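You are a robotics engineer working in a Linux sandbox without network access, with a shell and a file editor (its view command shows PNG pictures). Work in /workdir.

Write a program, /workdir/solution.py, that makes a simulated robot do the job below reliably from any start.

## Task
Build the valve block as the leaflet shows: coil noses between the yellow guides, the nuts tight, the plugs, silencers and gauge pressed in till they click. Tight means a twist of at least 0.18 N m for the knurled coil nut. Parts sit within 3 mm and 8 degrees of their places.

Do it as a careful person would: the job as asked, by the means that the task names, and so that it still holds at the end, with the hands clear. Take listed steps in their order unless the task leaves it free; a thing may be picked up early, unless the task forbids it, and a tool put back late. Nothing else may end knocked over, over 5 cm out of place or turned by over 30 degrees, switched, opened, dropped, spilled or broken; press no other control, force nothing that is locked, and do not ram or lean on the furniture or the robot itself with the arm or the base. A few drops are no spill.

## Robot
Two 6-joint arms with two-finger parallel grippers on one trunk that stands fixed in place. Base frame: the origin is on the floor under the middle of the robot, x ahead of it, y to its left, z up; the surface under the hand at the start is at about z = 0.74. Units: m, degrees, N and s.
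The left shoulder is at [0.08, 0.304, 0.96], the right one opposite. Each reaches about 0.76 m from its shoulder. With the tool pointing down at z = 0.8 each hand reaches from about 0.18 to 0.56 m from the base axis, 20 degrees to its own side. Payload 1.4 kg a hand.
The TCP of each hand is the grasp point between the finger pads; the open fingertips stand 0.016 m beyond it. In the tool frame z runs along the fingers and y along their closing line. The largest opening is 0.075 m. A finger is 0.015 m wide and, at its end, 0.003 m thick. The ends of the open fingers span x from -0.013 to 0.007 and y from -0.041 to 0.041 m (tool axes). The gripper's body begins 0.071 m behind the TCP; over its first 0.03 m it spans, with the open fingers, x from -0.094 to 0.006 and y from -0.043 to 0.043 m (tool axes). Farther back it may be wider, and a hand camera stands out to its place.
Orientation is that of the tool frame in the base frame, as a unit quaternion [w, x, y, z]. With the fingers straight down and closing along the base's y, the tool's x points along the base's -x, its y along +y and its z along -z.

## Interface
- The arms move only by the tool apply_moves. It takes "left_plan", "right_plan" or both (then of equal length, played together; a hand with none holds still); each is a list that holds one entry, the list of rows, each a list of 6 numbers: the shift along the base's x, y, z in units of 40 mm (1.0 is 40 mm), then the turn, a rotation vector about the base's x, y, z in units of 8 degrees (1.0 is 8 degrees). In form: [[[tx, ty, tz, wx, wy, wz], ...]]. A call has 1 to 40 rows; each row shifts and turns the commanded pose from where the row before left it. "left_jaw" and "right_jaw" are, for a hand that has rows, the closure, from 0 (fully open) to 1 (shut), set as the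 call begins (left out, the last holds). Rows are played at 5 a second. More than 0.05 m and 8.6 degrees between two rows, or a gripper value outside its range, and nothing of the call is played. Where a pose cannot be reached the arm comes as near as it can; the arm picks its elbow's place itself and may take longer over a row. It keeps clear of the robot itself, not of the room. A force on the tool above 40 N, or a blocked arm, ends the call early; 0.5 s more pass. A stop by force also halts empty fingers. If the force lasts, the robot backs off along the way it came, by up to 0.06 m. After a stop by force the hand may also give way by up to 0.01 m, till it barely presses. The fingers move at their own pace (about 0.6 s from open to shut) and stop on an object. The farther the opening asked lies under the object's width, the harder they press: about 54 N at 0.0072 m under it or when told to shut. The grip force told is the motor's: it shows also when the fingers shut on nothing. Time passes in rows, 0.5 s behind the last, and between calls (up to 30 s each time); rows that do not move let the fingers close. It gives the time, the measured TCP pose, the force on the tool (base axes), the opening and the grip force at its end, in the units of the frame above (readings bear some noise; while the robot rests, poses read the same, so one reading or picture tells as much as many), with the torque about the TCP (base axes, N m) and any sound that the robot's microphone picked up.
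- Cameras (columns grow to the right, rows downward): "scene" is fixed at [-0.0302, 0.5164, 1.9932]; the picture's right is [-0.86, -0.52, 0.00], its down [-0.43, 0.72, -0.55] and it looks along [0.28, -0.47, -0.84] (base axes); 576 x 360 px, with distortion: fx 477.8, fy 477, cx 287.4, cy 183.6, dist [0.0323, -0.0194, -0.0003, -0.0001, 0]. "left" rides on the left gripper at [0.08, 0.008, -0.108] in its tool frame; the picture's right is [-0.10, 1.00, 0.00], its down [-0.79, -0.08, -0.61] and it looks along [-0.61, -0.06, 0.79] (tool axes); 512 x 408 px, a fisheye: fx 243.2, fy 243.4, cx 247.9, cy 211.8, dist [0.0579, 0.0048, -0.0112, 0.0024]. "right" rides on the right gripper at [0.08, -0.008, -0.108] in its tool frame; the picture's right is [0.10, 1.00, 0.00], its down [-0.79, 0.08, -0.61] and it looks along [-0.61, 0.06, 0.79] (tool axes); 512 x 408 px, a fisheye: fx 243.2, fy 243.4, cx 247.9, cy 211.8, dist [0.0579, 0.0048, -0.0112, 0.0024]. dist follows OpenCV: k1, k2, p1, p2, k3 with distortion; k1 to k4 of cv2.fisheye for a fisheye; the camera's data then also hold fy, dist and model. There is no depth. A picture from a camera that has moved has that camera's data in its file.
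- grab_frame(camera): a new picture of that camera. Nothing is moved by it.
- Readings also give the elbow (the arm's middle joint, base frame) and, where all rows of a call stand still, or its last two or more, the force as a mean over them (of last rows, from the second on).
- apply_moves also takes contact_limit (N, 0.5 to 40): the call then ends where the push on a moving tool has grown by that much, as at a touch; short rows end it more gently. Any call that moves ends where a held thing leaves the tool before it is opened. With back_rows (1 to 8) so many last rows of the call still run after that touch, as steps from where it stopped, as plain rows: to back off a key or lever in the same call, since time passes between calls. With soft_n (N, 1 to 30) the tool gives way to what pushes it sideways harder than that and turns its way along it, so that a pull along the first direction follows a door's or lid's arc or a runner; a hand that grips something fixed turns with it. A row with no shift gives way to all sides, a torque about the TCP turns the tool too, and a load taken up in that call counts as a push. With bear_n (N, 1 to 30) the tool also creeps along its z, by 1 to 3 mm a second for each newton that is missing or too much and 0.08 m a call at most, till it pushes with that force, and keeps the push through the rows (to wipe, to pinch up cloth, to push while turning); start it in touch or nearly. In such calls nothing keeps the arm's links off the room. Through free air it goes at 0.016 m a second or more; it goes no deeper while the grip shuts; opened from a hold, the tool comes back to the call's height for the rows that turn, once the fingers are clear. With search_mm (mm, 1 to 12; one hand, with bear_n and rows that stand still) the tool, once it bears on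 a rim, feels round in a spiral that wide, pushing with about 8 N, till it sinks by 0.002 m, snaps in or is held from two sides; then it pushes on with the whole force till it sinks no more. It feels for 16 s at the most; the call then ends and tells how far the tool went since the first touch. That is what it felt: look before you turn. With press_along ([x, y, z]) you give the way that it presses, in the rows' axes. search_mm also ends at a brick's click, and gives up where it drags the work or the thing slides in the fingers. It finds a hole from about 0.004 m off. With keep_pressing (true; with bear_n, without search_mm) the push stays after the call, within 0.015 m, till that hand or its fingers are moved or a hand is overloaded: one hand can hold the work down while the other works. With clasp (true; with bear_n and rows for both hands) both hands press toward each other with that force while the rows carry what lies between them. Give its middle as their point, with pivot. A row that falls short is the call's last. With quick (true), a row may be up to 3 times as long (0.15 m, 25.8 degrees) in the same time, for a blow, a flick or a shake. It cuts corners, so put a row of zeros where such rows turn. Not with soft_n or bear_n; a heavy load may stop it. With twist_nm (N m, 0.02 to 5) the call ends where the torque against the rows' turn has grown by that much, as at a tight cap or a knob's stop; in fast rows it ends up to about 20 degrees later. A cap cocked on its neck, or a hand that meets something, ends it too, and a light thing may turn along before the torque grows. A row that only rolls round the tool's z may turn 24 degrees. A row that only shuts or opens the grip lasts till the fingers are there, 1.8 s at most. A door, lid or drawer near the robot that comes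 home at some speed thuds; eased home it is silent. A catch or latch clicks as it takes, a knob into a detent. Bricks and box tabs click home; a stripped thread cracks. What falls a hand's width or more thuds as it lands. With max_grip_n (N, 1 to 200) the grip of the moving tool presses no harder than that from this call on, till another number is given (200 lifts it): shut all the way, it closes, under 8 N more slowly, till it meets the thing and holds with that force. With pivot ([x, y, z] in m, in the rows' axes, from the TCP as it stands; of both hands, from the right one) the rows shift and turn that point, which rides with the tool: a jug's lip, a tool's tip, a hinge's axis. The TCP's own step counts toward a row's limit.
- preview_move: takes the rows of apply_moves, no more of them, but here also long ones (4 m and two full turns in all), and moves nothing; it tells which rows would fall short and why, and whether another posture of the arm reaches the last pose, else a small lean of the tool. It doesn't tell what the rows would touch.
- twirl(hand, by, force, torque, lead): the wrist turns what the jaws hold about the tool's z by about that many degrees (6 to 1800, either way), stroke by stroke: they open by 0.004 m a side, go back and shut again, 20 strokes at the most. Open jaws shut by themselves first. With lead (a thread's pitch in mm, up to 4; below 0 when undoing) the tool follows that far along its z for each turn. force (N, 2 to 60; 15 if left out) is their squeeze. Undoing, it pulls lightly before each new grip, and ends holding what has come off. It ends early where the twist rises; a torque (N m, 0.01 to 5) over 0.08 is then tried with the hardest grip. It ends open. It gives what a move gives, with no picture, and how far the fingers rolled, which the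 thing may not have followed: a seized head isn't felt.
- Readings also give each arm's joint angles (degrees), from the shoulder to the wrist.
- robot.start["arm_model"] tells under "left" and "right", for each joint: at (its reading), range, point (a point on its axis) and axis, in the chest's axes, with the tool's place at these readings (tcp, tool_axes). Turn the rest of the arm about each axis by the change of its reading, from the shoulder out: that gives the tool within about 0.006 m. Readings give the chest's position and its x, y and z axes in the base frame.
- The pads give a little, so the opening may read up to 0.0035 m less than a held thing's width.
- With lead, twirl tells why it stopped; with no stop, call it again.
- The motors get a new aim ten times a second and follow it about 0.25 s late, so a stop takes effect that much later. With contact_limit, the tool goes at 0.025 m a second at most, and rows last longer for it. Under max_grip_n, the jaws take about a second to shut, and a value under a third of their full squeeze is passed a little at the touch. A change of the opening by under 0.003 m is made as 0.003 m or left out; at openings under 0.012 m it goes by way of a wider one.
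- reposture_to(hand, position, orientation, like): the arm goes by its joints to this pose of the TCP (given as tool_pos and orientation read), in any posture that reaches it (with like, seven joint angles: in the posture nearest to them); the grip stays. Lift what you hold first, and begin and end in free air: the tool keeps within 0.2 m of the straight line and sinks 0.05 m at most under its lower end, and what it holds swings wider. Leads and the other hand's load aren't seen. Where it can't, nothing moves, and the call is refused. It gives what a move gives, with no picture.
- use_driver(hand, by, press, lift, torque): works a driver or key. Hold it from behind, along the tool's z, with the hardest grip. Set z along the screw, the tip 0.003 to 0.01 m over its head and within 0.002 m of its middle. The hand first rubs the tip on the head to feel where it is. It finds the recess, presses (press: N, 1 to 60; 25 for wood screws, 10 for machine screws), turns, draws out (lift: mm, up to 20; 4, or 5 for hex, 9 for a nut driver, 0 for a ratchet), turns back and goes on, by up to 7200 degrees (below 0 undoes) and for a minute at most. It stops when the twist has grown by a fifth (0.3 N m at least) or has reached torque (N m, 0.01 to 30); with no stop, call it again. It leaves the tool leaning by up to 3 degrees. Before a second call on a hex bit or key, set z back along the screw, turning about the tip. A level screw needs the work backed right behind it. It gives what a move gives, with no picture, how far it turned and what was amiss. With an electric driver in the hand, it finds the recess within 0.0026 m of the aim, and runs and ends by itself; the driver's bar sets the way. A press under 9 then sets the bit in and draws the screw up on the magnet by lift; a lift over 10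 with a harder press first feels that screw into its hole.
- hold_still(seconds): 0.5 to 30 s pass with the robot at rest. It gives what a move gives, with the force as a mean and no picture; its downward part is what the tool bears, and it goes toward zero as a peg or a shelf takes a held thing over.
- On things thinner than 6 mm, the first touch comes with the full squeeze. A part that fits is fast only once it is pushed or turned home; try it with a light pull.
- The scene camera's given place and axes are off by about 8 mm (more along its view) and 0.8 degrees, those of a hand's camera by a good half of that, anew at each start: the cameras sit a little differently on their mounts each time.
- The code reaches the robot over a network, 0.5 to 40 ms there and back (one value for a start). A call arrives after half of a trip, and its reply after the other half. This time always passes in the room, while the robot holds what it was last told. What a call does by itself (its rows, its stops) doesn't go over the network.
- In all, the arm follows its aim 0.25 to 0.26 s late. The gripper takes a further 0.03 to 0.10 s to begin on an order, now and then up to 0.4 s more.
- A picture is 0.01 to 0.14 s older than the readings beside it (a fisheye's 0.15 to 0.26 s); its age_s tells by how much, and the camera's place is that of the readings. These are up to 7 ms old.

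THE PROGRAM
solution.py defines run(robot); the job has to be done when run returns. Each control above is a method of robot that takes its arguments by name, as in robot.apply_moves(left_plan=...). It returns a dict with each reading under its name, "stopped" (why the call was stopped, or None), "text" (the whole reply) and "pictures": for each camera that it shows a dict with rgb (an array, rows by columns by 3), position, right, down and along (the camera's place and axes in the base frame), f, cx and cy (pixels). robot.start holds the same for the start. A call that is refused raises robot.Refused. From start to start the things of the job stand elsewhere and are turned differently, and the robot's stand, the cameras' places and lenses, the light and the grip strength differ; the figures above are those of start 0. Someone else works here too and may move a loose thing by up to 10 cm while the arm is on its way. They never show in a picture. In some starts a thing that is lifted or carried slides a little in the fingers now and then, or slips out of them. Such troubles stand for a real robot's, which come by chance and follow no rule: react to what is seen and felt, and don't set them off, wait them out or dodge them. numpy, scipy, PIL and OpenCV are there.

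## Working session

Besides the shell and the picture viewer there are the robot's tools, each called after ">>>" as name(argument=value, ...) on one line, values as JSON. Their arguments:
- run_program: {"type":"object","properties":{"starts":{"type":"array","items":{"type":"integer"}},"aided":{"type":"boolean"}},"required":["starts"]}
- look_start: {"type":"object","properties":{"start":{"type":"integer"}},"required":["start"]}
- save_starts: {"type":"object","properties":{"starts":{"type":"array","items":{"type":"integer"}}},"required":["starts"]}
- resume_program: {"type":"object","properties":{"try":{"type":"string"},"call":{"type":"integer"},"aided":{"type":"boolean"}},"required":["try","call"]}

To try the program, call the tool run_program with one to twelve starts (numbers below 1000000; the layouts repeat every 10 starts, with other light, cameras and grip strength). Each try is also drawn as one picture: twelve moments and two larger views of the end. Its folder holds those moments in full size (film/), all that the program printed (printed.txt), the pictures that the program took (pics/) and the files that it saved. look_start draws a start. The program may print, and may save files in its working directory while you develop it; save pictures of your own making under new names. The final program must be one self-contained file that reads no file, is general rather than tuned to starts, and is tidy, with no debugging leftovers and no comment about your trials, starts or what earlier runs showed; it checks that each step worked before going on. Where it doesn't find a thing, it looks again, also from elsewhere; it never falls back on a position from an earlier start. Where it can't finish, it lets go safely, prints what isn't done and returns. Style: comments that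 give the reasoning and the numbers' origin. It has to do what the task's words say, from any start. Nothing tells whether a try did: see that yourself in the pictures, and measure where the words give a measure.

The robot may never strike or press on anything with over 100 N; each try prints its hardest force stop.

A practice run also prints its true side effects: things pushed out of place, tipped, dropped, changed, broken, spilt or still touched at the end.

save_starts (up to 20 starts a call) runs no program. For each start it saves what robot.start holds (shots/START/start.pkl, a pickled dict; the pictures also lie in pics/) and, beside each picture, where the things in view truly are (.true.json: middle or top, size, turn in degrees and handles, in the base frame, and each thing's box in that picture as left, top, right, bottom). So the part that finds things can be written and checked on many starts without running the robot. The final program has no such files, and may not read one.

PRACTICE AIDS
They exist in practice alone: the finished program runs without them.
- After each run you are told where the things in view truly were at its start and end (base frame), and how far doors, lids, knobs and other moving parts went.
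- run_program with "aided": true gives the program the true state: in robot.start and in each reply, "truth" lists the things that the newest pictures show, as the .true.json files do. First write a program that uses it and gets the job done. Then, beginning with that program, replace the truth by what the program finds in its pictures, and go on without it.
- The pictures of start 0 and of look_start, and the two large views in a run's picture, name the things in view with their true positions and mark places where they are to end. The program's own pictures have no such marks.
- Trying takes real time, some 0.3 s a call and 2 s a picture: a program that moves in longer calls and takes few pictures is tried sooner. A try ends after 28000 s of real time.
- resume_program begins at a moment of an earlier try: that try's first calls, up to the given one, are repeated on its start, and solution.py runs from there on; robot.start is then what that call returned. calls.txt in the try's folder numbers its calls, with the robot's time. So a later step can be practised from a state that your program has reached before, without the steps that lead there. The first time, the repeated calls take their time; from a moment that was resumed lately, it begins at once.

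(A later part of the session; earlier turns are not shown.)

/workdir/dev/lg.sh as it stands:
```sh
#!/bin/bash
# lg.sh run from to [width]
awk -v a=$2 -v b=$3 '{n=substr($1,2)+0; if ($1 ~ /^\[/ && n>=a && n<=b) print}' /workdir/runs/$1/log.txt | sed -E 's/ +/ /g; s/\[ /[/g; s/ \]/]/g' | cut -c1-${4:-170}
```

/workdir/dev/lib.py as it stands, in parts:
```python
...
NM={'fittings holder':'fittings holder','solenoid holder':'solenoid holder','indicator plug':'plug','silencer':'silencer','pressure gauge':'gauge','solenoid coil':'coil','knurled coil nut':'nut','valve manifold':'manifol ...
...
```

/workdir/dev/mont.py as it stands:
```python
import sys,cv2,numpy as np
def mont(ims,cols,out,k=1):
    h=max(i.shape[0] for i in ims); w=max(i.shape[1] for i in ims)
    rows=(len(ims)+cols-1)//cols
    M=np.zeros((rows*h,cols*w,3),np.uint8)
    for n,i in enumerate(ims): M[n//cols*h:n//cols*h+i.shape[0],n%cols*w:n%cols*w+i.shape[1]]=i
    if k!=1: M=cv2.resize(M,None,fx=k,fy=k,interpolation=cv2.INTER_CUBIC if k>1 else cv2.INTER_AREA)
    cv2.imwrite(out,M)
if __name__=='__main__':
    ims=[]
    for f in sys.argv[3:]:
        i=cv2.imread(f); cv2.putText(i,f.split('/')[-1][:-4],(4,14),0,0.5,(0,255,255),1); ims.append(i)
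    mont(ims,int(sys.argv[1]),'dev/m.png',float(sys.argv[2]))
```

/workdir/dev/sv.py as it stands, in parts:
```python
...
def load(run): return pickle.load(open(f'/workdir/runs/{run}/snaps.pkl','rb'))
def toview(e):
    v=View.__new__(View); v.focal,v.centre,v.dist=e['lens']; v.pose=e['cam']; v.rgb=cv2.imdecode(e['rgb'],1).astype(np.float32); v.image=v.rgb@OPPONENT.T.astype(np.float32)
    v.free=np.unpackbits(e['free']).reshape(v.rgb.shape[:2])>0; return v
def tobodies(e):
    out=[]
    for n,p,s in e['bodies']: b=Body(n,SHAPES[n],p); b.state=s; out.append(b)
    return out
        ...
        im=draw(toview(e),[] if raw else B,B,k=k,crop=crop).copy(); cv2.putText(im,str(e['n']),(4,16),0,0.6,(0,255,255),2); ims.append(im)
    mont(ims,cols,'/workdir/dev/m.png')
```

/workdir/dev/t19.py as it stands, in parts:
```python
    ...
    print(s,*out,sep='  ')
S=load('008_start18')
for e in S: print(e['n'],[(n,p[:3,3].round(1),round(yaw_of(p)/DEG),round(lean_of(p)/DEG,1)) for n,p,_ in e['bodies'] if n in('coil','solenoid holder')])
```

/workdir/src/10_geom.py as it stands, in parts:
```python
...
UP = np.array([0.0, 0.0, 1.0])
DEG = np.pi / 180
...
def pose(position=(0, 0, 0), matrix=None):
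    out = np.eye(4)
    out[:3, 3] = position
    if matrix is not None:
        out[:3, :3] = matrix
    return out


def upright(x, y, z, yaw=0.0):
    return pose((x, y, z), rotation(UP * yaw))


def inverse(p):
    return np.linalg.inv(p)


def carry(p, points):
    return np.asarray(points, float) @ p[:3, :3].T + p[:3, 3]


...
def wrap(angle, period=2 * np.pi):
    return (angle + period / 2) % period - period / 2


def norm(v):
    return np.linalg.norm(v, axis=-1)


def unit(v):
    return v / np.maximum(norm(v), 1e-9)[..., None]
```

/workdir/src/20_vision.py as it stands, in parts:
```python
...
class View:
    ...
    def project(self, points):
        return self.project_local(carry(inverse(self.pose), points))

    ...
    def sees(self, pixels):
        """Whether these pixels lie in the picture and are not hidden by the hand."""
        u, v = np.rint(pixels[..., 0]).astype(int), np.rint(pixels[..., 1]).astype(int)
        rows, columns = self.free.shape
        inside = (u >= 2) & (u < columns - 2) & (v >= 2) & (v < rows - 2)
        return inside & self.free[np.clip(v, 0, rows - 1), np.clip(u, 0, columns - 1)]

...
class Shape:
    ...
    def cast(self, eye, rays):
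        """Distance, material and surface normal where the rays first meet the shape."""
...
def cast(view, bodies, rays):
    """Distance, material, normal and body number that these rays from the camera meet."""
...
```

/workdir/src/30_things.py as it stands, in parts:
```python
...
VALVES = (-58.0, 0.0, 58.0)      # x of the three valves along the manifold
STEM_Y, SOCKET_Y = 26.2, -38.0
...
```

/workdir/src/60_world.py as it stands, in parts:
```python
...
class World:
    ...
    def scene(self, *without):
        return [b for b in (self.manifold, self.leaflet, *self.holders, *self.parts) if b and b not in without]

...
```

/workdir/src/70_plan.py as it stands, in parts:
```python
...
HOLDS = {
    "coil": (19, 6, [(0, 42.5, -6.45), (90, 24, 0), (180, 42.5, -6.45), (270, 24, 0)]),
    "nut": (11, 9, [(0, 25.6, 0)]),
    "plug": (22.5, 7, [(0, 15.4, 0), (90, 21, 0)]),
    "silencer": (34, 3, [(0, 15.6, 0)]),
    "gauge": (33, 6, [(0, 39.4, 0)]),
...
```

View /workdir/start0/pics/000_scene.png

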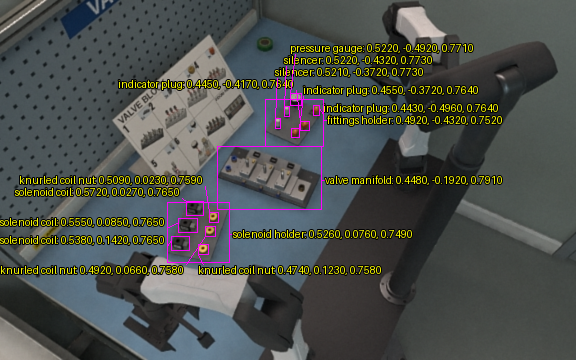

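```bash
cd /workdir; ls runs/010_start13 runs/010_start13/pics | head -50; cat runs/010_start13/calls.txt | sed -n 1,200p | cut -c1-150 | tail -50; cat shots/0/pics/*scene.true.json | head -c 2500
```

```text
runs/010_start13:
calls.txt
film
film.png
log.txt
pics
printed.txt
snaps.pkl
solution.py

runs/010_start13/pics:
000_left.json
000_left.png
000_right.json
000_right.png
000_scene.json
000_scene.png
005_left.json
005_left.png
007_right.json
007_right.png
010_left.json
010_left.png
014_right.json
014_right.png
019_right.json
019_right.png
023_left.json
023_left.png
027_right.json
027_right.png
030_right.json
030_right.png
036_right.json
036_right.png
039_right.json
039_right.png
041_right.json
041_right.png
049_right.json
049_right.png
1 0.8 s reposture_to
2 1.5 s reposture_to
3 5.0 s apply_moves
4 5.0 s grab_frame
5 7.8 s apply_moves
6 7.8 s grab_frame
7 10.7 s apply_moves
8 10.8 s grab_frame
9 13.7 s apply_moves
10 19.2 s apply_moves
11 19.2 s grab_frame
12 22.2 s apply_moves
13 29.9 s apply_moves
14 33.0 s apply_moves
15 33.1 s grab_frame
16 41.9 s apply_moves
17 46.3 s apply_moves
18 46.3 s grab_frame
19 60.2 s apply_moves
20 63.9 s apply_moves
21 64.0 s grab_frame
22 66.5 s apply_moves
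23 66.5 s grab_frame
24 68.6 s apply_moves
25 69.5 s apply_moves
26 70.7 s apply_moves
27 72.9 s apply_moves
28 72.9 s grab_frame
29 79.5 s apply_moves
30 79.5 s grab_frame
31 81.0 s apply_moves
32 81.0 s grab_frame
33 82.3 s apply_moves
34 83.2 s apply_moves
35 84.2 s apply_moves
36 85.1 s apply_moves
37 96.6 s apply_moves
38 96.6 s grab_frame
39 97.8 s apply_moves
{"time_s": 0.0, "things": [{"name": "valve manifold", "centre": [0.448, -0.192, 0.791], "size": [0.3, 0.132, 0.102], "yaw": 7.0, "tilt": 0, "foot_top_z": [0.74, 0.842], "box": [217, 146, 321, 209]}, {"name": "solenoid coil", "centre": [0.538, 0.142, 0.765], "size": [0.024, 0.042, 0.03], "yaw": -73.0, "tilt": 0, "foot_top_z": [0.75, 0.78], "box": [171, 236, 189, 250]}, {"name": "solenoid coil", "centre": [0.555, 0.085, 0.765], "size": [0.024, 0.042, 0.03], "yaw": -73.0, "tilt": 0, "foot_top_z": [0.75, 0.78], "box": [178, 218, 197, 232]}, {"name": "solenoid coil", "centre": [0.572, 0.027, 0.765], "size": [0.024, 0.042, 0.03], "yaw": -73.0, "tilt": 0, "foot_top_z": [0.75, 0.78], "box": [186, 201, 203, 215]}, {"name": "knurled coil nut", "centre": [0.474, 0.123, 0.758], "size": [0.026, 0.026, 0.016], "yaw": -73.0, "tilt": 0, "foot_top_z": [0.75, 0.766], "box": [198, 244, 208, 254]}, {"name": "knurled coil nut", "centre": [0.492, 0.066, 0.758], "size": [0.026, 0.026, 0.016], "yaw": -73.0, "tilt": 0, "foot_top_z": [0.75, 0.766], "box": [205, 226, 215, 236]}, {"name": "knurled coil nut", "centre": [0.509, 0.023, 0.759], "size": [0.026, 0.026, 0.016], "yaw": 107.0, "tilt": 6, "foot_top_z": [0.749, 0.768], "box": [209, 212, 218, 222]}, {"name": "indicator plug", "centre": [0.455, -0.372, 0.764], "size": [0.022, 0.016, 0.028], "yaw": -90.0, "tilt": 0, "foot_top_z": [0.75, 0.778], "box": [291, 128, 299, 137]}, {"name":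 "indicator plug", "centre": [0.445, -0.417, 0.764], "size": [0.022, 0.016, 0.028], "yaw": -118.0, "tilt": 0, "foot_top_z": [0.75, 0.778], "box": [300, 121, 309, 130]}, {"name": "indicator plug", "centre": [0.443, -0.496, 0.764], "size": [0.022, 0.016, 0.028], "yaw": 96.0, "tilt": 0, "foot_top_z": [0.75, 0.778], "box": [313, 105, 319, 115]}, {"name": "silencer", "centre": [0.521, -0.372, 0.773], "size": [0.016, 0.016, 0.046], "yaw": -90.0, "tilt": 0, "foot_top_z": [0.75, 0.796], "box": [275, 118, 280, 128]}, {"name": "silencer", "centre": [0.522, -0.432, 0.773], "size": [0.016, 0.016, 0.046], "yaw": -90.0, "tilt": 0, "foot_top_z": [0.75, 0.796], "box": [284, 106, 289, 116]}, {"name": "pressure gauge", "centre": [0.522, -0.492, 0.771], "size": [0.04, 0.04, 0.042], "yaw": -90.0, "tilt": 0, "foot_top_z": [0.75, 0.792], "box": [290, 93, 301, 105]}, {"name": "fittings holder", "centre": [0.492, -0.432, 0.752], "size": [0.176, 0.128, 0.024], "yaw": -90.0, "tilt": 0, "foot_top_z": [0.74, 0.763], "box": [265, 99, 323, 146]}, {"name": "solenoid holder", "centre"
```

```bash
cd /workdir; cat > dev/t20.py <<'E'
from sv import *
for run in ['009_start12','009_start16','010_start13','010_start15','010_start18','010_start19']:
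    S=load(run); print(run)
    last=None
    for e in S:
        if not e['truth']: continue
        man=[t for t in e['truth'] if t['name']=='valve manifold']
        if not man: continue
        M=upright(*(np.array(man[0]['centre'][:2])*1e3),740,man[0]['yaw']*DEG)
        for t in e['truth']:
            if t['name'] in('indicator plug','silencer','pressure gauge'):
                p=carry(inverse(M),np.array(t['centre'])*1e3)
                if abs(p[0])<140 and abs(p[1])<60 and p[2]<75: print('  ',e['n'],t['name'],p.round(1),'yaw',t['yaw'],'rel',(t['yaw']-man[0]['yaw'])%360,'tilt',t['tilt'],t['foot_top_z'])
E
cd dev; python3 t20.py; grep -n "snap\|stopped\|search\|felt\|TEXT" ../runs/009_start1[26]/log.txt ../runs/010_start1[3589]/log.txt | cut -c1-330
```

```text
009_start12
   34 indicator plug [-62.7 -39.2  68. ] yaw -2.0 rel 0.0 tilt 2 [0.793, 0.823]
   42 indicator plug [-60.7 -37.1  67. ] yaw -2.0 rel 0.0 tilt 3 [0.792, 0.821]
   52 indicator plug [-60.7 -37.1  62. ] yaw -2.0 rel 0.0 tilt 2 [0.788, 0.817]
   54 indicator plug [-60.7 -37.1  62. ] yaw -2.0 rel 0.0 tilt 2 [0.788, 0.817]
   57 indicator plug [-58.7 -37.1  61. ] yaw -2.0 rel 0.0 tilt 2 [0.786, 0.815]
   60 indicator plug [-58.7 -37.1  54. ] yaw -2.0 rel 0.0 tilt 1 [0.78, 0.809]
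   63 indicator plug [-58.7 -37.1  54. ] yaw -2.0 rel 0.0 tilt 1 [0.78, 0.809]
   68 indicator plug [-58.7 -37.1  54. ] yaw -2.0 rel 0.0 tilt 0 [0.78, 0.808]
   70 indicator plug [-58.7 -37.1  54. ] yaw -2.0 rel 0.0 tilt 0 [0.78, 0.808]
   72 indicator plug [-58.7 -37.1  54. ] yaw -2.0 rel 0.0 tilt 0 [0.78, 0.808]
   77 indicator plug [-58.7 -37.1  54. ] yaw -2.0 rel 0.0 tilt 0 [0.78, 0.808]
   79 indicator plug [-58.7 -37.1  54. ] yaw -2.0 rel 0.0 tilt 0 [0.78, 0.808]
   81 indicator plug [ -1.6 -39.1  70. ] yaw -2.0 rel 0.0 tilt 2 [0.796, 0.825]
   81 indicator plug [-58.7 -37.1  54. ] yaw -2.0 rel 0.0 tilt 0 [0.78, 0.808]
   90 indicator plug [ -2.7 -37.1  67. ] yaw -2.0 rel 0.0 tilt 2 [0.792, 0.821]
   90 indicator plug [-58.7 -37.1  54. ] yaw -2.0 rel 0.0 tilt 0 [0.78, 0.808]
   94 indicator plug [ -1.7 -37.1  64. ] yaw -2.0 rel 0.0 tilt 2 [0.79, 0.819]
   94 indicator plug [-58.7 -37.1  54. ] yaw -2.0 rel 0.0 tilt 0 [0.78, 0.808]
   96 indicator plug [  0.3 -38.   55. ] yaw -2.0 rel 0.0 tilt 2 [0.78, 0.809]
   96 indicator plug [-58.7 -37.1  54. ] yaw -2.0 rel 0.0 tilt 0 [0.78, 0.808]
   102 indicator plug [  0.3 -38.   55. ] yaw -2.0 rel 0.0 tilt 2 [0.78, 0.809]
   102 indicator plug [-58.7 -37.1  54. ] yaw -2.0 rel 0.0 tilt 0 [0.78, 0.808]
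   104 indicator plug [  0.3 -38.   55. ] yaw -2.0 rel 0.0 tilt 2 [0.78, 0.809]
   104 indicator plug [-58.7 -37.1  54. ] yaw -2.0 rel 0.0 tilt 0 [0.78, 0.808]
   106 indicator plug [  0.3 -38.   55. ] yaw -2.0 rel 0.0 tilt 2 [0.78, 0.809]
   106 indicator plug [-58.7 -37.1  54. ] yaw -2.0 rel 0.0 tilt 0 [0.78, 0.808]
   111 indicator plug [  0.3 -38.   55. ] yaw -2.0 rel 0.0 tilt 2 [0.78, 0.809]
   111 indicator plug [-58.7 -37.1  54. ] yaw -2.0 rel 0.0 tilt 0 [0.78, 0.808]
   113 indicator plug [  0.3 -38.   55. ] yaw -2.0 rel 0.0 tilt 2 [0.78, 0.809]
   113 indicator plug [-58.7 -37.1  54. ] yaw -2.0 rel 0.0 tilt 0 [0.78, 0.808]
   115 indicator plug [  0.3 -38.   55. ] yaw -2.0 rel 0.0 tilt 2 [0.78, 0.809]
   115 indicator plug [-58.7 -37.1  54. ] yaw -2.0 rel 0.0 tilt 0 [0.78, 0.808]
   124 indicator plug [  0.3 -38.   55. ] yaw -2.0 rel 0.0 tilt 2 [0.78, 0.809]
   124 indicator plug [-58.7 -37.1  54. ] yaw -2.0 rel 0.0 tilt 0 [0.78, 0.808]
   134 indicator plug [  0.3 -38.   55. ] yaw -2.0 rel 0.0 tilt 2 [0.78, 0.809]
   134 indicator plug [-58.7 -37.1  54. ] yaw -2.0 rel 0.0 tilt 0 [0.78, 0.808]
   134 silencer [115.9   5.   70. ] yaw -67.0 rel 295.0 tilt 2 [0.786, 0.833]
   136 indicator plug [  0.3 -38.   55. ] yaw -2.0 rel 0.0 tilt 2 [0.78, 0.809]
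   136 indicator plug [-58.7 -37.1  54. ] yaw -2.0 rel 0.0 tilt 0 [0.78, 0.808]
   136 silencer [115.9   5.   70. ] yaw -67.0 rel 295.0 tilt 2 [0.786, 0.833]
   139 indicator plug [  0.3 -38.   55. ] yaw -2.0 rel 0.0 tilt 2 [0.78, 0.809]
   139 indicator plug [-58.7 -37.1  54. ] yaw -2.0 rel 0.0 tilt 0 [0.78, 0.808]
   139 silencer [115.9   5.   70. ] yaw -67.0 rel 295.0 tilt 2 [0.786, 0.833]
   142 indicator plug [  0.3 -38.   55. ] yaw -2.0 rel 0.0 tilt 2 [0.78, 0.809]
   142 indicator plug [-58.7 -37.1  54. ] yaw -2.0 rel 0.0 tilt 0 [0.78, 0.808]
   142 silencer [115.9   5.   70. ] yaw -67.0 rel 295.0 tilt 2 [0.786, 0.833]
   145 indicator plug [  0.3 -38.   55. ] yaw -2.0 rel 0.0 tilt 2 [0.78, 0.809]
   145 indicator plug [-58.7 -37.1  54. ] yaw -2.0 rel 0.0 tilt 0 [0.78, 0.808]
   145 silencer [115.9   5.   70. ] yaw -67.0 rel 295.0 tilt 2 [0.786, 0.833]
   150 indicator plug [  0.3 -38.   55. ] yaw -2.0 rel 0.0 tilt 2 [0.78, 0.809]
   150 indicator plug [-58.7 -37.1  54. ] yaw -2.0 rel 0.0 tilt 0 [0.78, 0.808]
   152 indicator plug [  0.3 -38.   55. ] yaw -2.0 rel 0.0 tilt 2 [0.78, 0.809]
   152 indicator plug [-58.7 -37.1  54. ] yaw -2.0 rel 0.0 tilt 0 [0.78, 0.808]
009_start16
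   31 silencer [-84.   54.5  48. ] yaw -54.0 rel 149.0 tilt 89 [0.778, 0.797]
   33 indicator plug [-56.6 -38.1  70. ] yaw -22.0 rel 181.0 tilt 5 [0.795, 0.825]
   33 silencer [-84.   54.5  48. ] yaw -54.0 rel 149.0 tilt 89 [0.778, 0.797]
   42 indicator plug [-57.4 -36.3  65. ] yaw -22.0 rel 181.0 tilt 5 [0.791, 0.82]
   42 silencer [-84.   54.5  48. ] yaw -54.0 rel 149.0 tilt 89 [0.778, 0.797]
   49 indicator plug [-58.3 -36.7  62. ] yaw -22.0 rel 181.0 tilt 5 [0.788, 0.817]
   49 silencer [-84.   54.5  48. ] yaw -54.0 rel 149.0 tilt 89 [0.778, 0.797]
   51 indicator plug [-58.3 -36.7  62. ] yaw -22.0 rel 181.0 tilt 5 [0.788, 0.817]
   51 silencer [-84.   54.5  48. ] yaw -54.0 rel 149.0 tilt 89 [0.778, 0.797]
   54 indicator plug [-58.3 -36.7  62. ] yaw -22.0 rel 181.0 tilt 5 [0.788, 0.817]
   54 silencer [-84.   54.5  48. ] yaw -54.0 rel 149.0 tilt 89 [0.778, 0.797]
   57 indicator plug [-58.3 -36.7  62. ] yaw -22.0 rel 181.0 tilt 5 [0.788, 0.817]
   57 silencer [-84.   54.5  48. ] yaw -54.0 rel 149.0 tilt 89 [0.778, 0.797]
   60 indicator plug [-58.3 -36.7  62. ] yaw -22.0 rel 181.0 tilt 5 [0.788, 0.817]
   60 silencer [-84.   54.5  48. ] yaw -54.0 rel 149.0 tilt 89 [0.778, 0.797]
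   65 silencer [-84.   54.5  48. ] yaw -54.0 rel 149.0 tilt 89 [0.778, 0.797]
   67 silencer [-84.   54.5  48. ] yaw -54.0 rel 149.0 tilt 89 [0.778, 0.797]
010_start13
   30 indicator plug [-61.6 -34.8  64. ] yaw 94.0 rel 0.0 tilt 0 [0.79, 0.818]
   32 indicator plug [-60.7 -36.9  63. ] yaw 94.0 rel 0.0 tilt 0 [0.788, 0.817]
   38 indicator plug [-57.8 -38.1  55. ] yaw 94.0 rel 0.0 tilt 1 [0.78, 0.809]
010_start15
   31 indicator plug [-54.2 -37.2  72. ] yaw 37.0 rel 181.0 tilt 2 [0.798, 0.827]
   33 indicator plug [-55.6 -37.4  69. ] yaw 37.0 rel 181.0 tilt 2 [0.794, 0.823]
   40 indicator plug [-59.  -38.7  61. ] yaw 36.0 rel 180.0 tilt 3 [0.787, 0.816]
   44 indicator plug [-54.  -38.6  58. ] yaw 38.0 rel 182.0 tilt 26 [0.781, 0.816]
   46 indicator plug [-54.  -38.6  58. ] yaw 38.0 rel 182.0 tilt 26 [0.781, 0.816]
   48 indicator plug [-54.  -38.6  58. ] yaw 38.0 rel 182.0 tilt 26 [0.781, 0.816]
   57 indicator plug [-54.  -38.6  58. ] yaw 38.0 rel 182.0 tilt 26 [0.781, 0.816]
   59 indicator plug [-54.  -38.6  58. ] yaw 38.0 rel 182.0 tilt 26 [0.781, 0.816]
   61 indicator plug [-54.  -38.6  58. ] yaw 38.0 rel 182.0 tilt 26 [0.781, 0.816]
   65 indicator plug [-54.  -38.6  58. ] yaw 38.0 rel 182.0 tilt 26 [0.781, 0.816]
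   65 silencer [117.6   3.6  57. ] yaw -45.0 rel 99.0 tilt 1 [0.773, 0.82]
   69 indicator plug [-54.  -38.6  58. ] yaw 38.0 rel 182.0 tilt 26 [0.781, 0.816]
   69 silencer [117.6   3.6  57. ] yaw -45.0 rel 99.0 tilt 0 [0.774, 0.82]
   71 indicator plug [-54.  -38.6  58. ] yaw 38.0 rel 182.0 tilt 26 [0.781, 0.816]
   71 silencer [117.6   3.6  57. ] yaw -45.0 rel 99.0 tilt 0 [0.774, 0.82]
   73 indicator plug [-54.  -38.6  58. ] yaw 38.0 rel 182.0 tilt 26 [0.781, 0.816]
   73 silencer [117.6   3.6  57. ] yaw -45.0 rel 99.0 tilt 0 [0.774, 0.82]
   78 indicator plug [-54.  -38.6  58. ] yaw 38.0 rel 182.0 tilt 26 [0.781, 0.816]
   78 silencer [117.6   3.6  57. ] yaw -45.0 rel 99.0 tilt 0 [0.774, 0.82]
   80 indicator plug [-54.  -38.6  58. ] yaw 38.0 rel 182.0 tilt 26 [0.781, 0.816]
   80 silencer [117.6   3.6  57. ] yaw -45.0 rel 99.0 tilt 0 [0.774, 0.82]
   86 indicator plug [-54.  -38.6  58. ] yaw 38.0 rel 182.0 tilt 26 [0.781, 0.816]
   86 silencer [117.6   3.6  57. ] yaw -45.0 rel 99.0 tilt 0 [0.774, 0.82]
   88 indicator plug [-54.  -38.6  58. ] yaw 38.0 rel 182.0 tilt 26 [0.781, 0.816]
   88 silencer [117.6   3.6  57. ] yaw -45.0 rel 99.0 tilt 0 [0.774, 0.82]
010_start18
   32 indicator plug [-50.6 -36.1  74. ] yaw -1.0 rel 178.0 tilt 28 [0.797, 0.832]
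   32 silencer [-26.2  44.5  48. ] yaw 8.0 rel 187.0 tilt 90 [0.778, 0.798]
   34 indicator plug [-50.6 -36.1  69. ] yaw -1.0 rel 178.0 tilt 28 [0.791, 0.826]
   34 silencer [-26.2  44.5  48. ] yaw 8.0 rel 187.0 tilt 90 [0.778, 0.798]
   38 indicator plug [-53.7 -38.1  59. ] yaw 0.0 rel 179.0 tilt 25 [0.781, 0.816]
   38 silencer [-26.2  44.5  48. ] yaw 7.0 rel 186.0 tilt 90 [0.778, 0.797]
   42 indicator plug [-52.7 -38.1  58. ] yaw 0.0 rel 179.0 tilt 28 [0.781, 0.816]
   42 silencer [-26.2  44.5  48. ] yaw 7.0 rel 186.0 tilt 90 [0.778, 0.797]
   44 indicator plug [-52.7 -38.1  58. ] yaw 0.0 rel 179.0 tilt 28 [0.781, 0.816]
   44 silencer [-26.2  44.5  48. ] yaw 7.0 rel 186.0 tilt 90 [0.778, 0.797]
010_start19
   29 indicator plug [-56.5 -33.6  69. ] yaw -23.0 rel 179.0 tilt 2 [0.795, 0.824]
   31 indicator plug [-55.6 -33.2  63. ] yaw -23.0 rel 179.0 tilt 2 [0.788, 0.817]
   37 indicator plug [-59.1 -37.9  61. ] yaw -22.0 rel 180.0 tilt 2 [0.787, 0.815]
   41 indicator plug [-61.3 -37.7  58. ] yaw -21.0 rel 181.0 tilt 24 [0.781, 0.815]
../runs/009_start12/log.txt:63:[59 111]    TEXT apply_moves heard: snap
../runs/009_start12/log.txt:105:[95 181]    TEXT apply_moves the right tool went since the first touch: [0.0009, -0.0001, -0.0062] | heard: snap | stopped in row 3 (right hand): it sank and bears again, or is held from two sides; the commanded pose is now the measured one
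../runs/009_start12/log.txt:106:[95 181] searched foot [-1.43 -0.43  0.16] lean [0.56 0.21] yaw 0.1 [ 1.6  0.2 -0.2]
../runs/009_start16/log.txt:34:[30 87]    TEXT apply_moves heard: thud
../runs/010_start13/log.txt:43:[37 97]    TEXT apply_moves the right tool went since the first touch: [0.0003, 0.0016, -0.0068] | heard: snap
../runs/010_start13/log.txt:47:[39 98]    TEXT apply_moves stops so far: 1, the hardest at 40 N | stopped in row 1 (right hand): the force on the tool passed its limit at 40 N (the readings are from after the stop); the commanded pose is now the measured one
../runs/010_start13/log.txt:63:    raise Trouble(reply["stopped"])
../runs/010_start13/log.txt:64:<run_path>.Trouble: stopped in row 1 (right hand): the force on the tool passed its limit at 40 N (the readings are from after the stop); the commanded pose is now the measured one
../runs/010_start15/log.txt:45:[39 100]    TEXT apply_moves the right tool went since the first touch: [-0.0002, 0.0001, -0.0002]
../runs/010_start15/log.txt:77:[64 151]    TEXT apply_moves the right tool went since the first touch: [-0.0003, 0.0003, -0.0001]
../runs/010_start18/log.txt:44:[37 100]    TEXT apply_moves the right tool went since the first touch: [0.0038, -0.0012, -0.0052] | stopped in row 3 (right hand): it sank and bears again, or is held from two sides; the commanded pose is now the measured one
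../runs/010_start19/log.txt:41:[36 93]    TEXT apply_moves the right tool went since the first touch: [-0.0002, -0.0001, -0.0009]
../runs/010_start19/log.txt:54:[44 105]    TEXT apply_moves stopped in row 5 (right hand): the held thing left the tool; the commanded pose is now the measured one
../runs/010_start19/log.txt:74:    raise Trouble(reply["stopped"])
../runs/010_start19/log.txt:75:<run_path>.Trouble: stopped in row 5 (right hand): the held thing left the tool; the commanded pose is now the measured one
```

```bash
cd /workdir/dev; cat > t21.py <<'E'
from sv import *
import glob,json
# crops of plugs from raw pics, sorted by the direction from which they are seen
items=[]
for run in ['008_start10','008_start18','009_start12','009_start16','010_start13','010_start15','010_start18','010_start19']:
    S=load(run)
    for e in S:
        if not e['truth']: continue
        v=toview(e); B=tobodies(e)
        man=[t for t in e['truth'] if t['name']=='valve manifold']
        for b in B:
            if b.name!='plug': continue
            d=norm(b.position-v.pose[:3,3])
            if d>190: continue
            px=v.project(carry(b.pose,UP*14))
            if not v.sees(px): continue
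            T=[t for t in e['truth'] if t['name']=='indicator plug']
            if not T: continue
            # world -> truth via manifold
            if man: M=upright(*(np.array(man[0]['centre'][:2])*1e3),740,man[0]['yaw']*DEG)@inverse(B[0].pose); load.M=M
            M=getattr(load,'M',np.eye(4))
            p=M@b.pose; t=min(T,key=lambda t:norm(np.array(t['centre'])*1e3-carry(p,UP*14)))
            if norm(np.array(t['centre'])*1e3-carry(p,UP*14))>8 or t['tilt']>6: continue
            eye=carry(M,v.pose[:3,3])-p[:3,3]
            az=(np.degrees(np.arctan2(eye[1],eye[0]))-t['yaw'])%360; el=np.degrees(np.arctan2(eye[2]-14,norm(eye[:2])))
            x,y=map(int,px); r=int(243*22/d)
            if x<r or y<r: continue
            im=cv2.resize(np.clip(v.rgb[y-r:y+r,x-r:x+r]*1.3,0,255).astype(np.uint8)[:,:,::-1],(200,200),interpolation=cv2.INTER_CUBIC).copy()
            cv2.putText(im,f'{az:.0f} e{el:.0f} d{d:.0f}',(2,14),0,0.5,(0,255,255),1)
            items.append((az,el,d,im))
print(len(items))
items.sort(key=lambda i:i[2]); keep=[]
for it in items:
    if all(abs(wrap(it[0]-k[0],360))>10 or abs(it[1]-k[1])>12 for k in keep): keep.append(it)
keep=sorted(keep[:35],key=lambda i:i[0]); mont([k[3] for k in keep],7,'/workdir/dev/m.png')
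E
python3 t21.py
```

```text
88
```

View /workdir/dev/m.png

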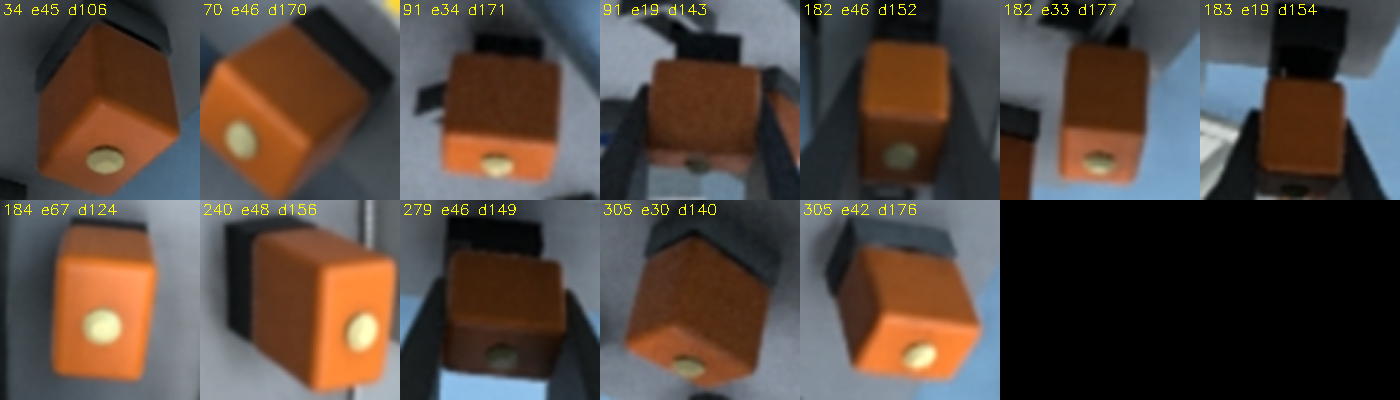

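```bash
cd /workdir/dev; cat > t22.py <<'E'
from sv import *
ims=[]
def ortho(v,P,half,res=0.1):
    x=np.arange(-half[0],half[0],res); y=np.arange(half[1],-half[1],-res)
    g=np.stack([*np.meshgrid(x,y),np.zeros((len(y),len(x)))],-1)
    px=v.project(carry(P,g)); return cv2.remap(v.rgb,px.astype(np.float32),None,cv2.INTER_CUBIC),v.sees(px).mean()
items=[]
for run in ['008_start10','008_start18','009_start12','009_start16','010_start13','010_start15','010_start18','010_start19']:
    for e in load(run):
        v=toview(e); B=tobodies(e)
        for x in VALVES:
            P=B[0].pose@pose((x,SOCKET_Y,49.3)); d=norm(P[:3,3]-v.pose[:3,3])
            if d>200: continue
            r=unit(P[:3,3]-v.pose[:3,3])[None]
            if cast(v,B[1:],r)[0][0]<d+12: continue
            im,s=ortho(v,P,(14,11))
            if s<0.95: continue
            eye=carry(inverse(P),v.pose[:3,3])
            im=np.clip(255*(np.clip(im,0,255)/130)**0.7,0,255).astype(np.uint8)[:,:,::-1].copy()
            cv2.putText(im,f'{np.degrees(np.arctan2(eye[1],eye[0])):.0f} e{np.degrees(np.arcsin(eye[2]/d)):.0f} d{d:.0f} {run[-2:]}',(2,14),0,0.5,(0,255,255),1)
            items.append((d/(eye[2]/d),im))
items.sort(key=lambda i:i[0]); print(len(items)); mont([i[1] for i in items[:45:3]],5,'/workdir/dev/m.png')
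E
python3 t22.py
```

```text
84
```

View /workdir/dev/m.png

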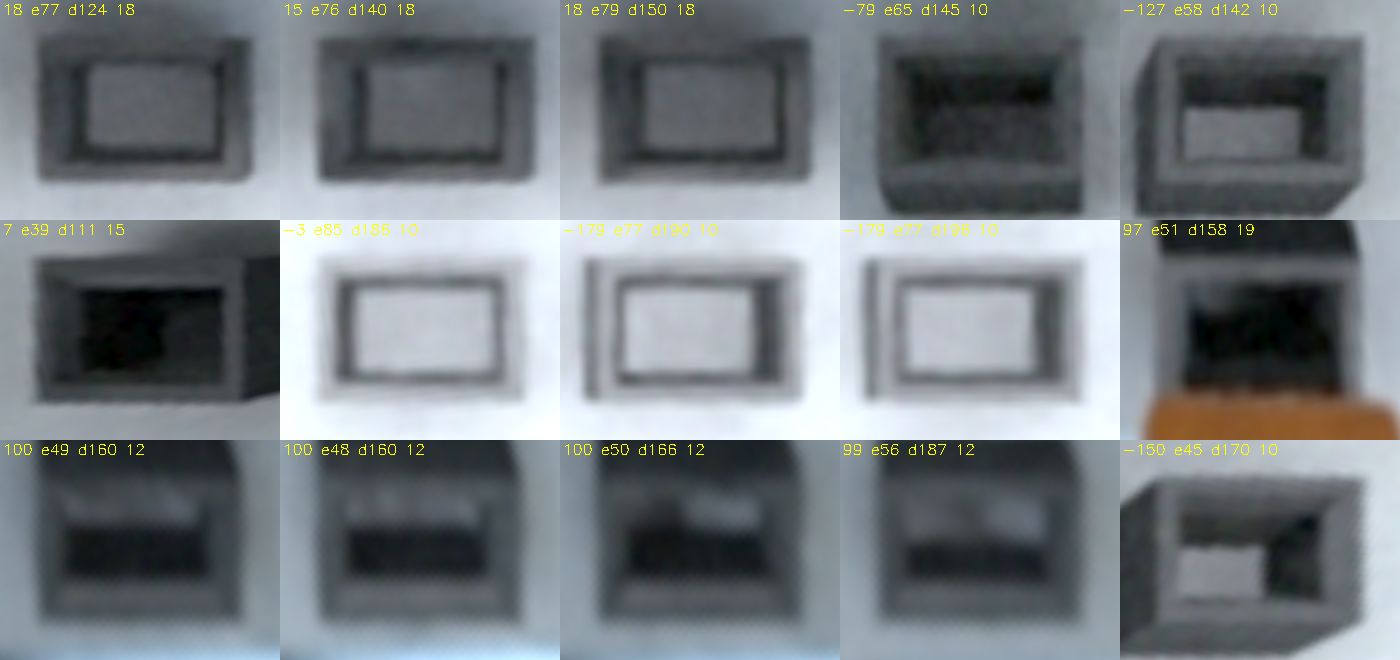

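```bash
cd /workdir; dev/lg.sh 009_start16 42 66 150; echo; dev/lg.sh 009_start12 50 64 150; sed -n 37,41p runs/010_start15/calls.txt; sed -n 63,65p runs/010_start15/calls.txt;  sed -n 35,38p runs/010_start19/calls.txt; dev/lg.sh 010_start15 33 44 150;  dev/lg.sh 010_start15 59 69 150
```

```text
[42 97] look ['pl'] foot [-0.09 0.81 10.11] lean [-0.16 -0.41] yaw -0.0 local [-0.04 -0.4 -0.98 -0.08 0.28 -0.05] grip [2.02 0.02 24.08 -121.43 -121.6
[43 98] play r 2 foot [0.38 0.11 8.8] lean [0.05 -0.28] yaw -0.2 F [1.3 0.6 -0.7] lag [-0.13 -0.34 0.01 0.07 0.2 -0.13] w 21.2
[44 99] play r 2 foot [0.17 0.16 9.07] lean [-0.13 0.09] yaw -0.2 F [2.5 0.3 -1.] lag [-0.06 -0.43 -0.21 0.37 0.06 -0.26] w 21.2
[45 100] play r 2 foot [0.53 -0.08 9.48] lean [-0.15 -0.01] yaw 0.2 F [1.5 0.8 -0.5] lag [-0.07 -0.57 -0.25 0.4 -0.05 -0.05] w 21.2
[46 101] play r 2 foot [0.38 0.43 10.68] lean [-0.22 -0.1] yaw 0.2 F [0.6 0.2 -0.8] lag [-0.04 -0.73 0.02 0.03 -0.14 0.13] w 21.2
[47 102] play r 2 foot [0.25 -0.29 11.38] lean [0.12 0.08] yaw -0.3 F [-8.5 -2.8 -0.3] lag [-0.09 -0.49 -0.29 0.29 -0.08 -0.23] w 21.2
[48 103] play r 7 foot [-0.5 0. 6.69] lean [0.34 -0.04] yaw -0.0 F [1.9 0.1 2.3] lag [-0.15 0.63 0.3 -0.69 0.18 -0.27] w 21.2
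[49 103] look [] foot [-0.53 0.51 6.99] lean [0.23 -0.01] yaw 0.1 local [-0.33 -0.48 -0.73 0.01 0.3 0.] grip [2.02 0.02 24.08 -121.43 -121.67 11.59]
[50 105] play r 3 foot [0.24 0.45 5.98] lean [-0.03 0.02] yaw 0.1 F [-1.7 -0.4 6.] lag [0.01 1.92 1.25 -0.33 0.1 0.01] w 21.2
[51 105] look [] foot [-0.53 0.47 6.94] lean [0.17 0.01] yaw 0.1 local [-0.27 -0.16 -0.25 -0.11 0.3 -0.] grip [2.02 0.02 24.08 -121.43 -121.67 11.59]
[52 106] play r 3 foot [-1.26 1.81 6.14] lean [0.09 -0.09] yaw -0.1 F [-0.4 0.4 11.2] lag [0.17 2.9 1.81 -0.36 0.43 0.] w 21.2
[53 107] play r 3 foot [-0.7 1.52 5.75] lean [-0.12 -0.23] yaw 0.0 F [-0.9 -0.6 11.7] lag [-0.06 3.75 2.67 -0.75 0.52 0.03] w 21.2
[54 107] look [] foot [-0.53 0.43 6.89] lean [0.03 -0.1] yaw 0.0 local [0.45 -0.31 0.28 -0.2 0.38 0.] grip [2.02 0.02 24.08 -121.43 -121.67 11.59]
[55 108] play r 3 foot [-0.34 0.39 6.29] lean [-0.12 -0.14] yaw 0.0 F [-1.4 0.5 14.2] lag [0.01 4.81 2.98 -0.62 0.64 -0.02] w 21.2
[56 110] play r 3 foot [0.2 -0.15 5.79] lean [-0.12 -0.14] yaw 0.0 F [1.8 0.8 19.2] lag [-0.09 5.98 3.17 -0.42 0.84 -0.16] w 21.2
[57 110] look [] foot [-0.54 0.36 6.81] lean [-0.03 -0.17] yaw 0.1 local [0.24 -0.07 0.86 -0.24 0.35 0.03] grip [2.02 0.02 24.08 -121.43 -121.67 11.59
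[58 111] play r 3 foot [-0.45 0.75 6.22] lean [-0.09 -0.27] yaw 0.1 F [0.2 0. 21.4] lag [0.01 6.86 3.82 -0.67 1.01 -0.05] w 21.2
[59 112] play r 3 foot [-0.04 0.7 5.52] lean [-0.24 -0.32] yaw 0.2 F [-2.3 -1.1 24.] lag [-0.01 7.77 4.42 -0.86 1.07 -0.] w 21.2
[60 112] look [] foot [-0.59 0.29 6.73] lean [-0.06 -0.22] yaw 0.1 local [0.59 0.19 1.46 -0.37 0.42 -0.05] grip [2.02 0.02 24.08 -121.43 -121.67 11.59
[61 114] play r 3 foot [0.98 1.13 4.72] lean [-0.25 -0.5] yaw -0.0 F [-2.1 -0.7 26.4] lag [-0.08 8.82 4.46 -0.78 1.41 -0.26] w 21.2
[61 114] let_go right home
[62 115] play r 2 foot [-1.33 -1.13 11.55] lean [0.41 -0.11] yaw -0.1 F [0.9 -0.3 -0.3] lag [-0.08 0.54 0.58 -0.34 0.13 -0.14] w 21.2
[63 116] play r 1 foot [-0.47 -0.33 9.33] lean [0.35 -0.2] yaw -0.1 F [-1.5 0.6 -1.] lag [-0. 0.04 -0.59 0.44 0.03 0.01] w 33.1
[64 118] play r 7 tool [528.17 -189.34 842.7] F [-0.6 -0.7 0.2] lag [0.01 -0.63 -0.38 0.54 0.04 -0.1] w 33.1
[65 118] look [] tool [527.04 -189.99 838.01] local [-1.15 -0.4 -2.04 0.08 0.13 -0.03] 
[65 118] FINAL plug [-1.45 0.05 5.5 -0.06 0.12 0.63] 0.1774193548387097
[65 118] fetch plug [476.46 -163.29 781.]
[65 118] take right plug w21 tilt10 [437.39 -486.3 749.98]
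[66 123] play r 19 tool [434.9 -483.8 817.42] F [-5.6 2.7 -0.7] lag [-0.19 -0.5 -0.01 -0.13 -0.06 0.12] w 33.1

[50 101] play r 2 foot [1.14 0.39 9.74] lean [-0.19 -0.] yaw 0.0 F [-1.4 0.3 0.] lag [0.09 0.31 -0.28 -0.21 -0.19 0.06] w 15.4
[51 103] play r 7 foot [-0.28 0.71 6.35] lean [0.04 0.01] yaw -0.1 F [-2.2 0.3 2.] lag [0.22 0.81 0.46 -1.23 -0.2 0.11] w 15.4
[52 103] look ['pl', 'pl', 'pl', 'si', 'si', 'ga'] foot [-0.06 -0.74 6.35] lean [-0.06 0.04] yaw 0.1 local [-0.23 -0.26 -0.14 0.03 0.22 0.05] grip [2.
[53 105] play r 3 foot [0.28 -0.81 5.94] lean [0.06 0.04] yaw 0.1 F [0.1 0.2 6.4] lag [-0.04 1.59 0.69 -0.4 -0.19 -0.05] w 15.4
[54 105] look ['pl', 'pl', 'pl', 'si', 'si', 'ga'] foot [-0.18 -0.77 6.19] lean [-0.02 0.05] yaw 0.2 local [0.02 -0.18 0.14 0.08 0.25 0.09] grip [2.27
[55 107] play r 3 foot [-0.18 -0.77 6.19] lean [-0.02 0.04] yaw 0.3 F [1.6 0.2 10.3] lag [-0.01 2.14 1.38 -0.82 -0.35 0.09] w 15.4
[56 108] play r 3 foot [-1.42 -0.34 4.28] lean [0.44 0.06] yaw 0.3 F [0.1 -0.7 9.9] lag [0.06 2.74 1.34 -0.04 -0.35 0.05] w 15.4
[57 108] look ['pl', 'pl', 'pl', 'si', 'si', 'ga'] foot [-1.83 -0.37 4.47] lean [0.3 0.05] yaw 0.2 local [0.22 -0.11 0.41 0.08 0.27 0.08] grip [2.2 -0
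[58 110] play r 3 foot [-2.15 -0.38 1.97] lean [0.53 0.05] yaw 0.2 F [0.4 -0.1 12.3] lag [-0.02 3.26 1.81 -0.15 -0.47 -0.04] w 15.4
[59 111] TEXT apply_moves heard: snap
[59 111] play r 3 foot [-2.29 -0.32 -2.22] lean [0.76 -0.06] yaw 0.2 F [0.9 0.3 15.6] lag [-0.08 3.7 2.07 0.17 -0.43 -0.09] w 15.4
[60 111] look ['pl', 'pl', 'pl', 'si', 'si', 'ga'] foot [-1.98 -0.31 -0.96] lean [1.69 0.09] yaw 0.2 local [0.31 -0.11 0.6 0.12 0.29 0.01] grip [2.33 
[61 113] play r 3 foot [-1.62 -0.82 -1.78] lean [2.03 0.21] yaw 0.3 F [-0.5 -0.8 20.3] lag [-0.1 5. 2.42 -0.29 -0.67 -0.] w 15.4
[62 115] play r 3 foot [-0.09 -0.44 -2.69] lean [1.92 0.2] yaw 0.3 F [2.2 -0.1 22.7] lag [0.01 5.49 3.07 -0.69 -0.78 -0.03] w 15.4
[63 115] look ['pl', 'pl', 'pl', 'si', 'si', 'ga'] foot [-1.7 -0.27 -0.56] lean [2.48 0.22] yaw 0.2 local [1.3 0.33 1.75 0.11 0.49 -0.05] grip [2.63 -
[64 116] play r 3 foot [-0.54 -0. -1.56] lean [2.49 -0.02] yaw 0.3 F [0.3 0.4 26.] lag [-0.15 6.09 3.49 -0.85 -0.6 -0.05] w 15.4
[64 116] let_go right home
37 80.7 s apply_moves
38 81.6 s apply_moves
39 100.5 s apply_moves
40 100.6 s grab_frame
41 101.9 s apply_moves
63 131.5 s apply_moves
64 150.7 s apply_moves
65 150.7 s grab_frame
35 74.6 s apply_moves
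36 92.9 s apply_moves
37 92.9 s grab_frame
38 94.9 s apply_moves
[33 77] look ['pl'] foot [-0.88 0.65 13.65] lean [0.02 -0.16] yaw 0.1 local [-0.89 0.4 -0.45 -0.04 -0.24 -0.11] grip [14.75 0.29 24.79 -0.17 -138.87 0
[34 78] play r 2 foot [-1.29 0.41 11.75] lean [0.17 -0.17] yaw -0.0 F [1.4 0.2 0.3] lag [0.04 -0.23 1.52 -1.19 0.03 0.25] w 15.2
[35 79] play r 2 foot [-1.59 -0.93 7.93] lean [0.39 0.1] yaw -0.3 F [7.4 6. 1.5] lag [-0.06 -0.37 0.52 0.01 0.19 -0.09] w 15.2
[36 80] play r 2 foot [-0.52 2.1 8.93] lean [0.17 0.26] yaw -0.1 F [8.6 7.7 -1.4] lag [0.22 -0.34 0.25 0.42 -0.11 -0.14] w 15.2
[37 81] play r 2 foot [2.56 -1.05 8.73] lean [-0.56 0.05] yaw 0.1 F [-7.3 -5.4 -0.8] lag [0.14 -0.21 0.1 -0.12 -0.16 -0.16] w 15.2
[38 82] play r 2 foot [-0.62 -0.71 13.26] lean [0.13 -0.16] yaw -0.0 F [-2.4 -1.9 -0.4] lag [0.02 -0.05 0.57 -0.62 0.07 -0.17] w 15.2
[39 100] TEXT apply_moves the right tool went since the first touch: [-0.0002, 0.0001, -0.0002]
[40 100] look ['pl'] foot [-0.25 -0.17 3.55] lean [1.17 -0.73] yaw -0.2 local [-0.79 0.73 0.6 -0.16 -0.28 -0.09] grip [19.79 0.35 24.17 -0.33 -138.85 
[40 100] HEIGHT 3.5544507678450827
[40 100] let_go right home
[41 102] play r 1 foot [-2.71 0.5 -12.71] lean [1.67 -0.72] yaw -0.4 F [-3.3 -2. 2.7] lag [0.04 -1.42 -1.18 3.11 0.1 -0.12] w 27.3
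[41 102] withdraw right
[42 104] play r 7 tool [578.26 93.36 800.52] F [-1.3 -1.8 0.] lag [0.02 -2.36 -3.38 6.27 -0.03 -0.07] w 27.3
[44 105] look ['co', 'nu', 'nu'] tool [579.35 95.53 799.86] local [-0.61 0.34 -0.27 -0.06 -0.15 -0.03] 
[44 105] FINAL plug [-2.77 0.33 -12.63 2.56 -1.03 178.58] 0.3508771929824561
[44 105] fetch silencer [457.12 -45.04 771.8]
[44 105] take right silencer w15.6 tilt5 [499.26 -225.11 750.06]
[59 127] look ['si'] foot [-0.96 0.71 32.01] lean [0.55 0.24] yaw -160.4 local [0.2 -0.41 0.02 0.01 0.12 -0.16] grip [1.36 -0.12 35.94 113.42 -135.12 
[60 129] play r 7 foot [-0.19 -0.15 20.87] lean [0.26 0.07] yaw -160.1 F [-0.4 0.3 0.9] lag [0.02 0.49 -0.07 -0.15 -0.08 -0.1] w 14.4
[61 129] look ['si'] foot [-0.1 -0.53 21.03] lean [0.34 0.16] yaw -160.0 local [0.44 -0.55 0.11 -0.05 0.16 -0.09] grip [1.36 -0.12 35.94 113.42 -135.1
[62 131] play r 2 foot [1.25 -0.38 15.52] lean [-0.08 0.19] yaw -160.0 F [-1.1 -1.7 0.6] lag [0.06 0.62 -0.62 0.18 -0.27 -0.07] w 14.4
[63 132] play r 2 foot [-0.51 -0.5 16.91] lean [-0.02 0.09] yaw -160.0 F [-1.7 -0.8 -0.5] lag [0.03 0.47 -0.32 0.02 -0.36 -0.1] w 14.4
[64 151] TEXT apply_moves the right tool went since the first touch: [-0.0003, 0.0003, -0.0001]
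[65 151] look ['si'] foot [-0.68 0.28 2.45] lean [0.18 -1.12] yaw -160.6 local [1.86 -0.77 1.02 0.01 0.17 -0.03] grip [1.36 -0.12 35.94 113.42 -135.12
[65 151] HEIGHT 2.453664214804917
[65 151] let_go right home
[66 152] play r 1 foot [0.44 -0.12 -16.94] lean [-0.32 -1.14] yaw -160.5 F [-1.8 0.8 3.5] lag [-0.05 -1.93 -1.03 2.45 0.03 0.07] w 26.1
[66 152] withdraw right
[67 154] play r 7 tool [457.32 -45.63 795.73] F [-0.8 -0.4 0.3] lag [-0.03 -2.51 -2.48 4.62 0.08 0.64] w 26.5
[69 155] look ['pl'] tool [458.67 -45.76 794.18] local [1.08 -0.33 -0.11 0. 0.15 0.01] 
[69 155] FINAL silencer [0.29 0.8 -22.36 0.94 0.51 -160.47] 0.3448275862068966
[69 155] fetch gauge [659.53 78.54 770.]
[69 155] take right gauge w39.4 tilt-20 [477.84 -342.24 750.03]
```

```bash
cd /workdir/dev; cat > t23.py <<'E'
from lib import *
import json
for s in range(10):
    T=json.load(open(glob.glob(f'/workdir/shots/{s}/pics/*scene.true.json')[0]))['things']
    H={t['name']:t for t in T if 'holder' in t['name']}
    out=[]
    for t in T:
        if t['name'] not in NM or NM[t['name']] not in HOLDS: continue
        h=H.get('solenoid holder' if NM[t['name']] in('coil','nut') else 'fittings holder')
        if not h: continue
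        p=carry(inverse(upright(*(np.array(h['centre'][:2])*1e3),740,h['yaw']*DEG)),np.array(t['centre'])*1e3)
        out.append(f"{NM[t['name']][:2]}({p[0]:.0f},{p[1]:.0f}){wrap(t['yaw']-h['yaw'],360):.0f}"+(f"/t{t['tilt']}" if t['tilt'] else ''))
    print(s,' '.join(out))
print([t for t in T if t['name']=='indicator plug'][0]); print(set(k for t in T for k in t))
E
python3 t23.py; ls /workdir/pics | head -30
```

```text
0 co(-60,31)0 co(-0,30)0 co(60,30)0 nu(-60,-36)0 nu(-0,-35)0 nu(46,-32)-180/t6 pl(-60,-37)0 pl(-15,-47)-28 pl(64,-49)-174 si(-60,29)0 si(0,30)0 ga(60,30)0
1 co(-59,30)0 co(0,30)0 co(61,30)0 nu(-79,-23)23 nu(1,-36)0 nu(60,-36)0 pl(-59,-36)0 pl(0,-35)0 pl(61,-35)0 si(-60,30)0 si(-1,30)0 ga(60,31)0
2 co(-60,30)0 co(0,30)0 co(60,30)0 nu(-60,-36)0 nu(5,-54)122 nu(65,-56)178 pl(-60,-35)0 pl(-0,-36)0 pl(60,-36)0 si(-60,31)0 si(0,30)0 ga(60,30)0
3 co(-59,30)0 co(0,31)0 co(61,30)0 nu(-41,-53)-73 nu(0,-36)0 nu(60,-35)0 pl(-60,-35)0 pl(15,-55)-125 pl(59,-36)0 si(-60,30)0 si(-0,31)0 ga(60,30)0
4 co(-49,24)-36 co(-1,29)0 co(60,29)0 nu(-60,-36)0 nu(8,-54)-159 nu(60,-37)0 pl(-60,-37)0 pl(-0,-36)0 pl(59,-36)0 si(-60,30)0 si(0,29)0 ga(60,30)0
5 co(-60,30)0 co(0,30)0 co(60,30)0 nu(-61,-36)0 nu(-1,-36)0 nu(42,-55)111 pl(-60,-35)0 pl(-18,-48)-163 pl(60,-36)0 si(-59,31)0 si(1,31)0 ga(61,30)0
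6 co(-60,30)0 co(4,16)-57 co(60,30)0 nu(-70,-23)-28/t4 nu(-1,-36)0 nu(60,-36)0 pl(-57,-18)-110 pl(-1,-36)0 pl(59,-36)0 si(-61,29)0 si(-17,28)42 ga(60,30)0
7 co(-60,30)0 co(0,31)0 co(60,30)0 nu(-51,-49)96/t3 nu(1,-36)0 nu(61,-35)0 pl(-60,-36)0 pl(0,-36)0 pl(60,-36)0 si(-59,31)0 si(11,43)16 ga(60,30)0
8 co(-60,30)0 co(0,30)0 co(78,19)134 nu(-60,-36)0 nu(12,-43)167/t6 nu(60,-35)0 pl(-61,-35)0 pl(-19,-54)94 pl(59,-36)0 si(-60,31)0 si(-0,31)0 ga(60,30)0
9 co(-60,31)0 co(-0,31)0 co(60,30)0 nu(-60,-35)0 nu(-1,-36)0 nu(43,-31)174
{'name': 'indicator plug', 'centre': [0.574, -0.334, 0.764], 'size': [0.022, 0.016, 0.028], 'yaw': -89.0, 'tilt': 0, 'foot_top_z': [0.75, 0.778], 'box': [310, 112, 319, 121]}
{'yaw', 'size', 'centre', 'foot_top_z', 'box', 'name', 'tilt'}
v00.png
v01.png
v02.png
v03.png
v04.png
v05.png
v06.png
v07.png
v08.png
v09.png
v10.png
v11.png
v12.png
v13.png
v14.png
v15.png
v16.png
v17.png
v18.png
v19.png
v20.png
v21.png
v22.png
v23.png
v24.png
v25.png
v26.png
v27.png
v28.png
v29.png
```

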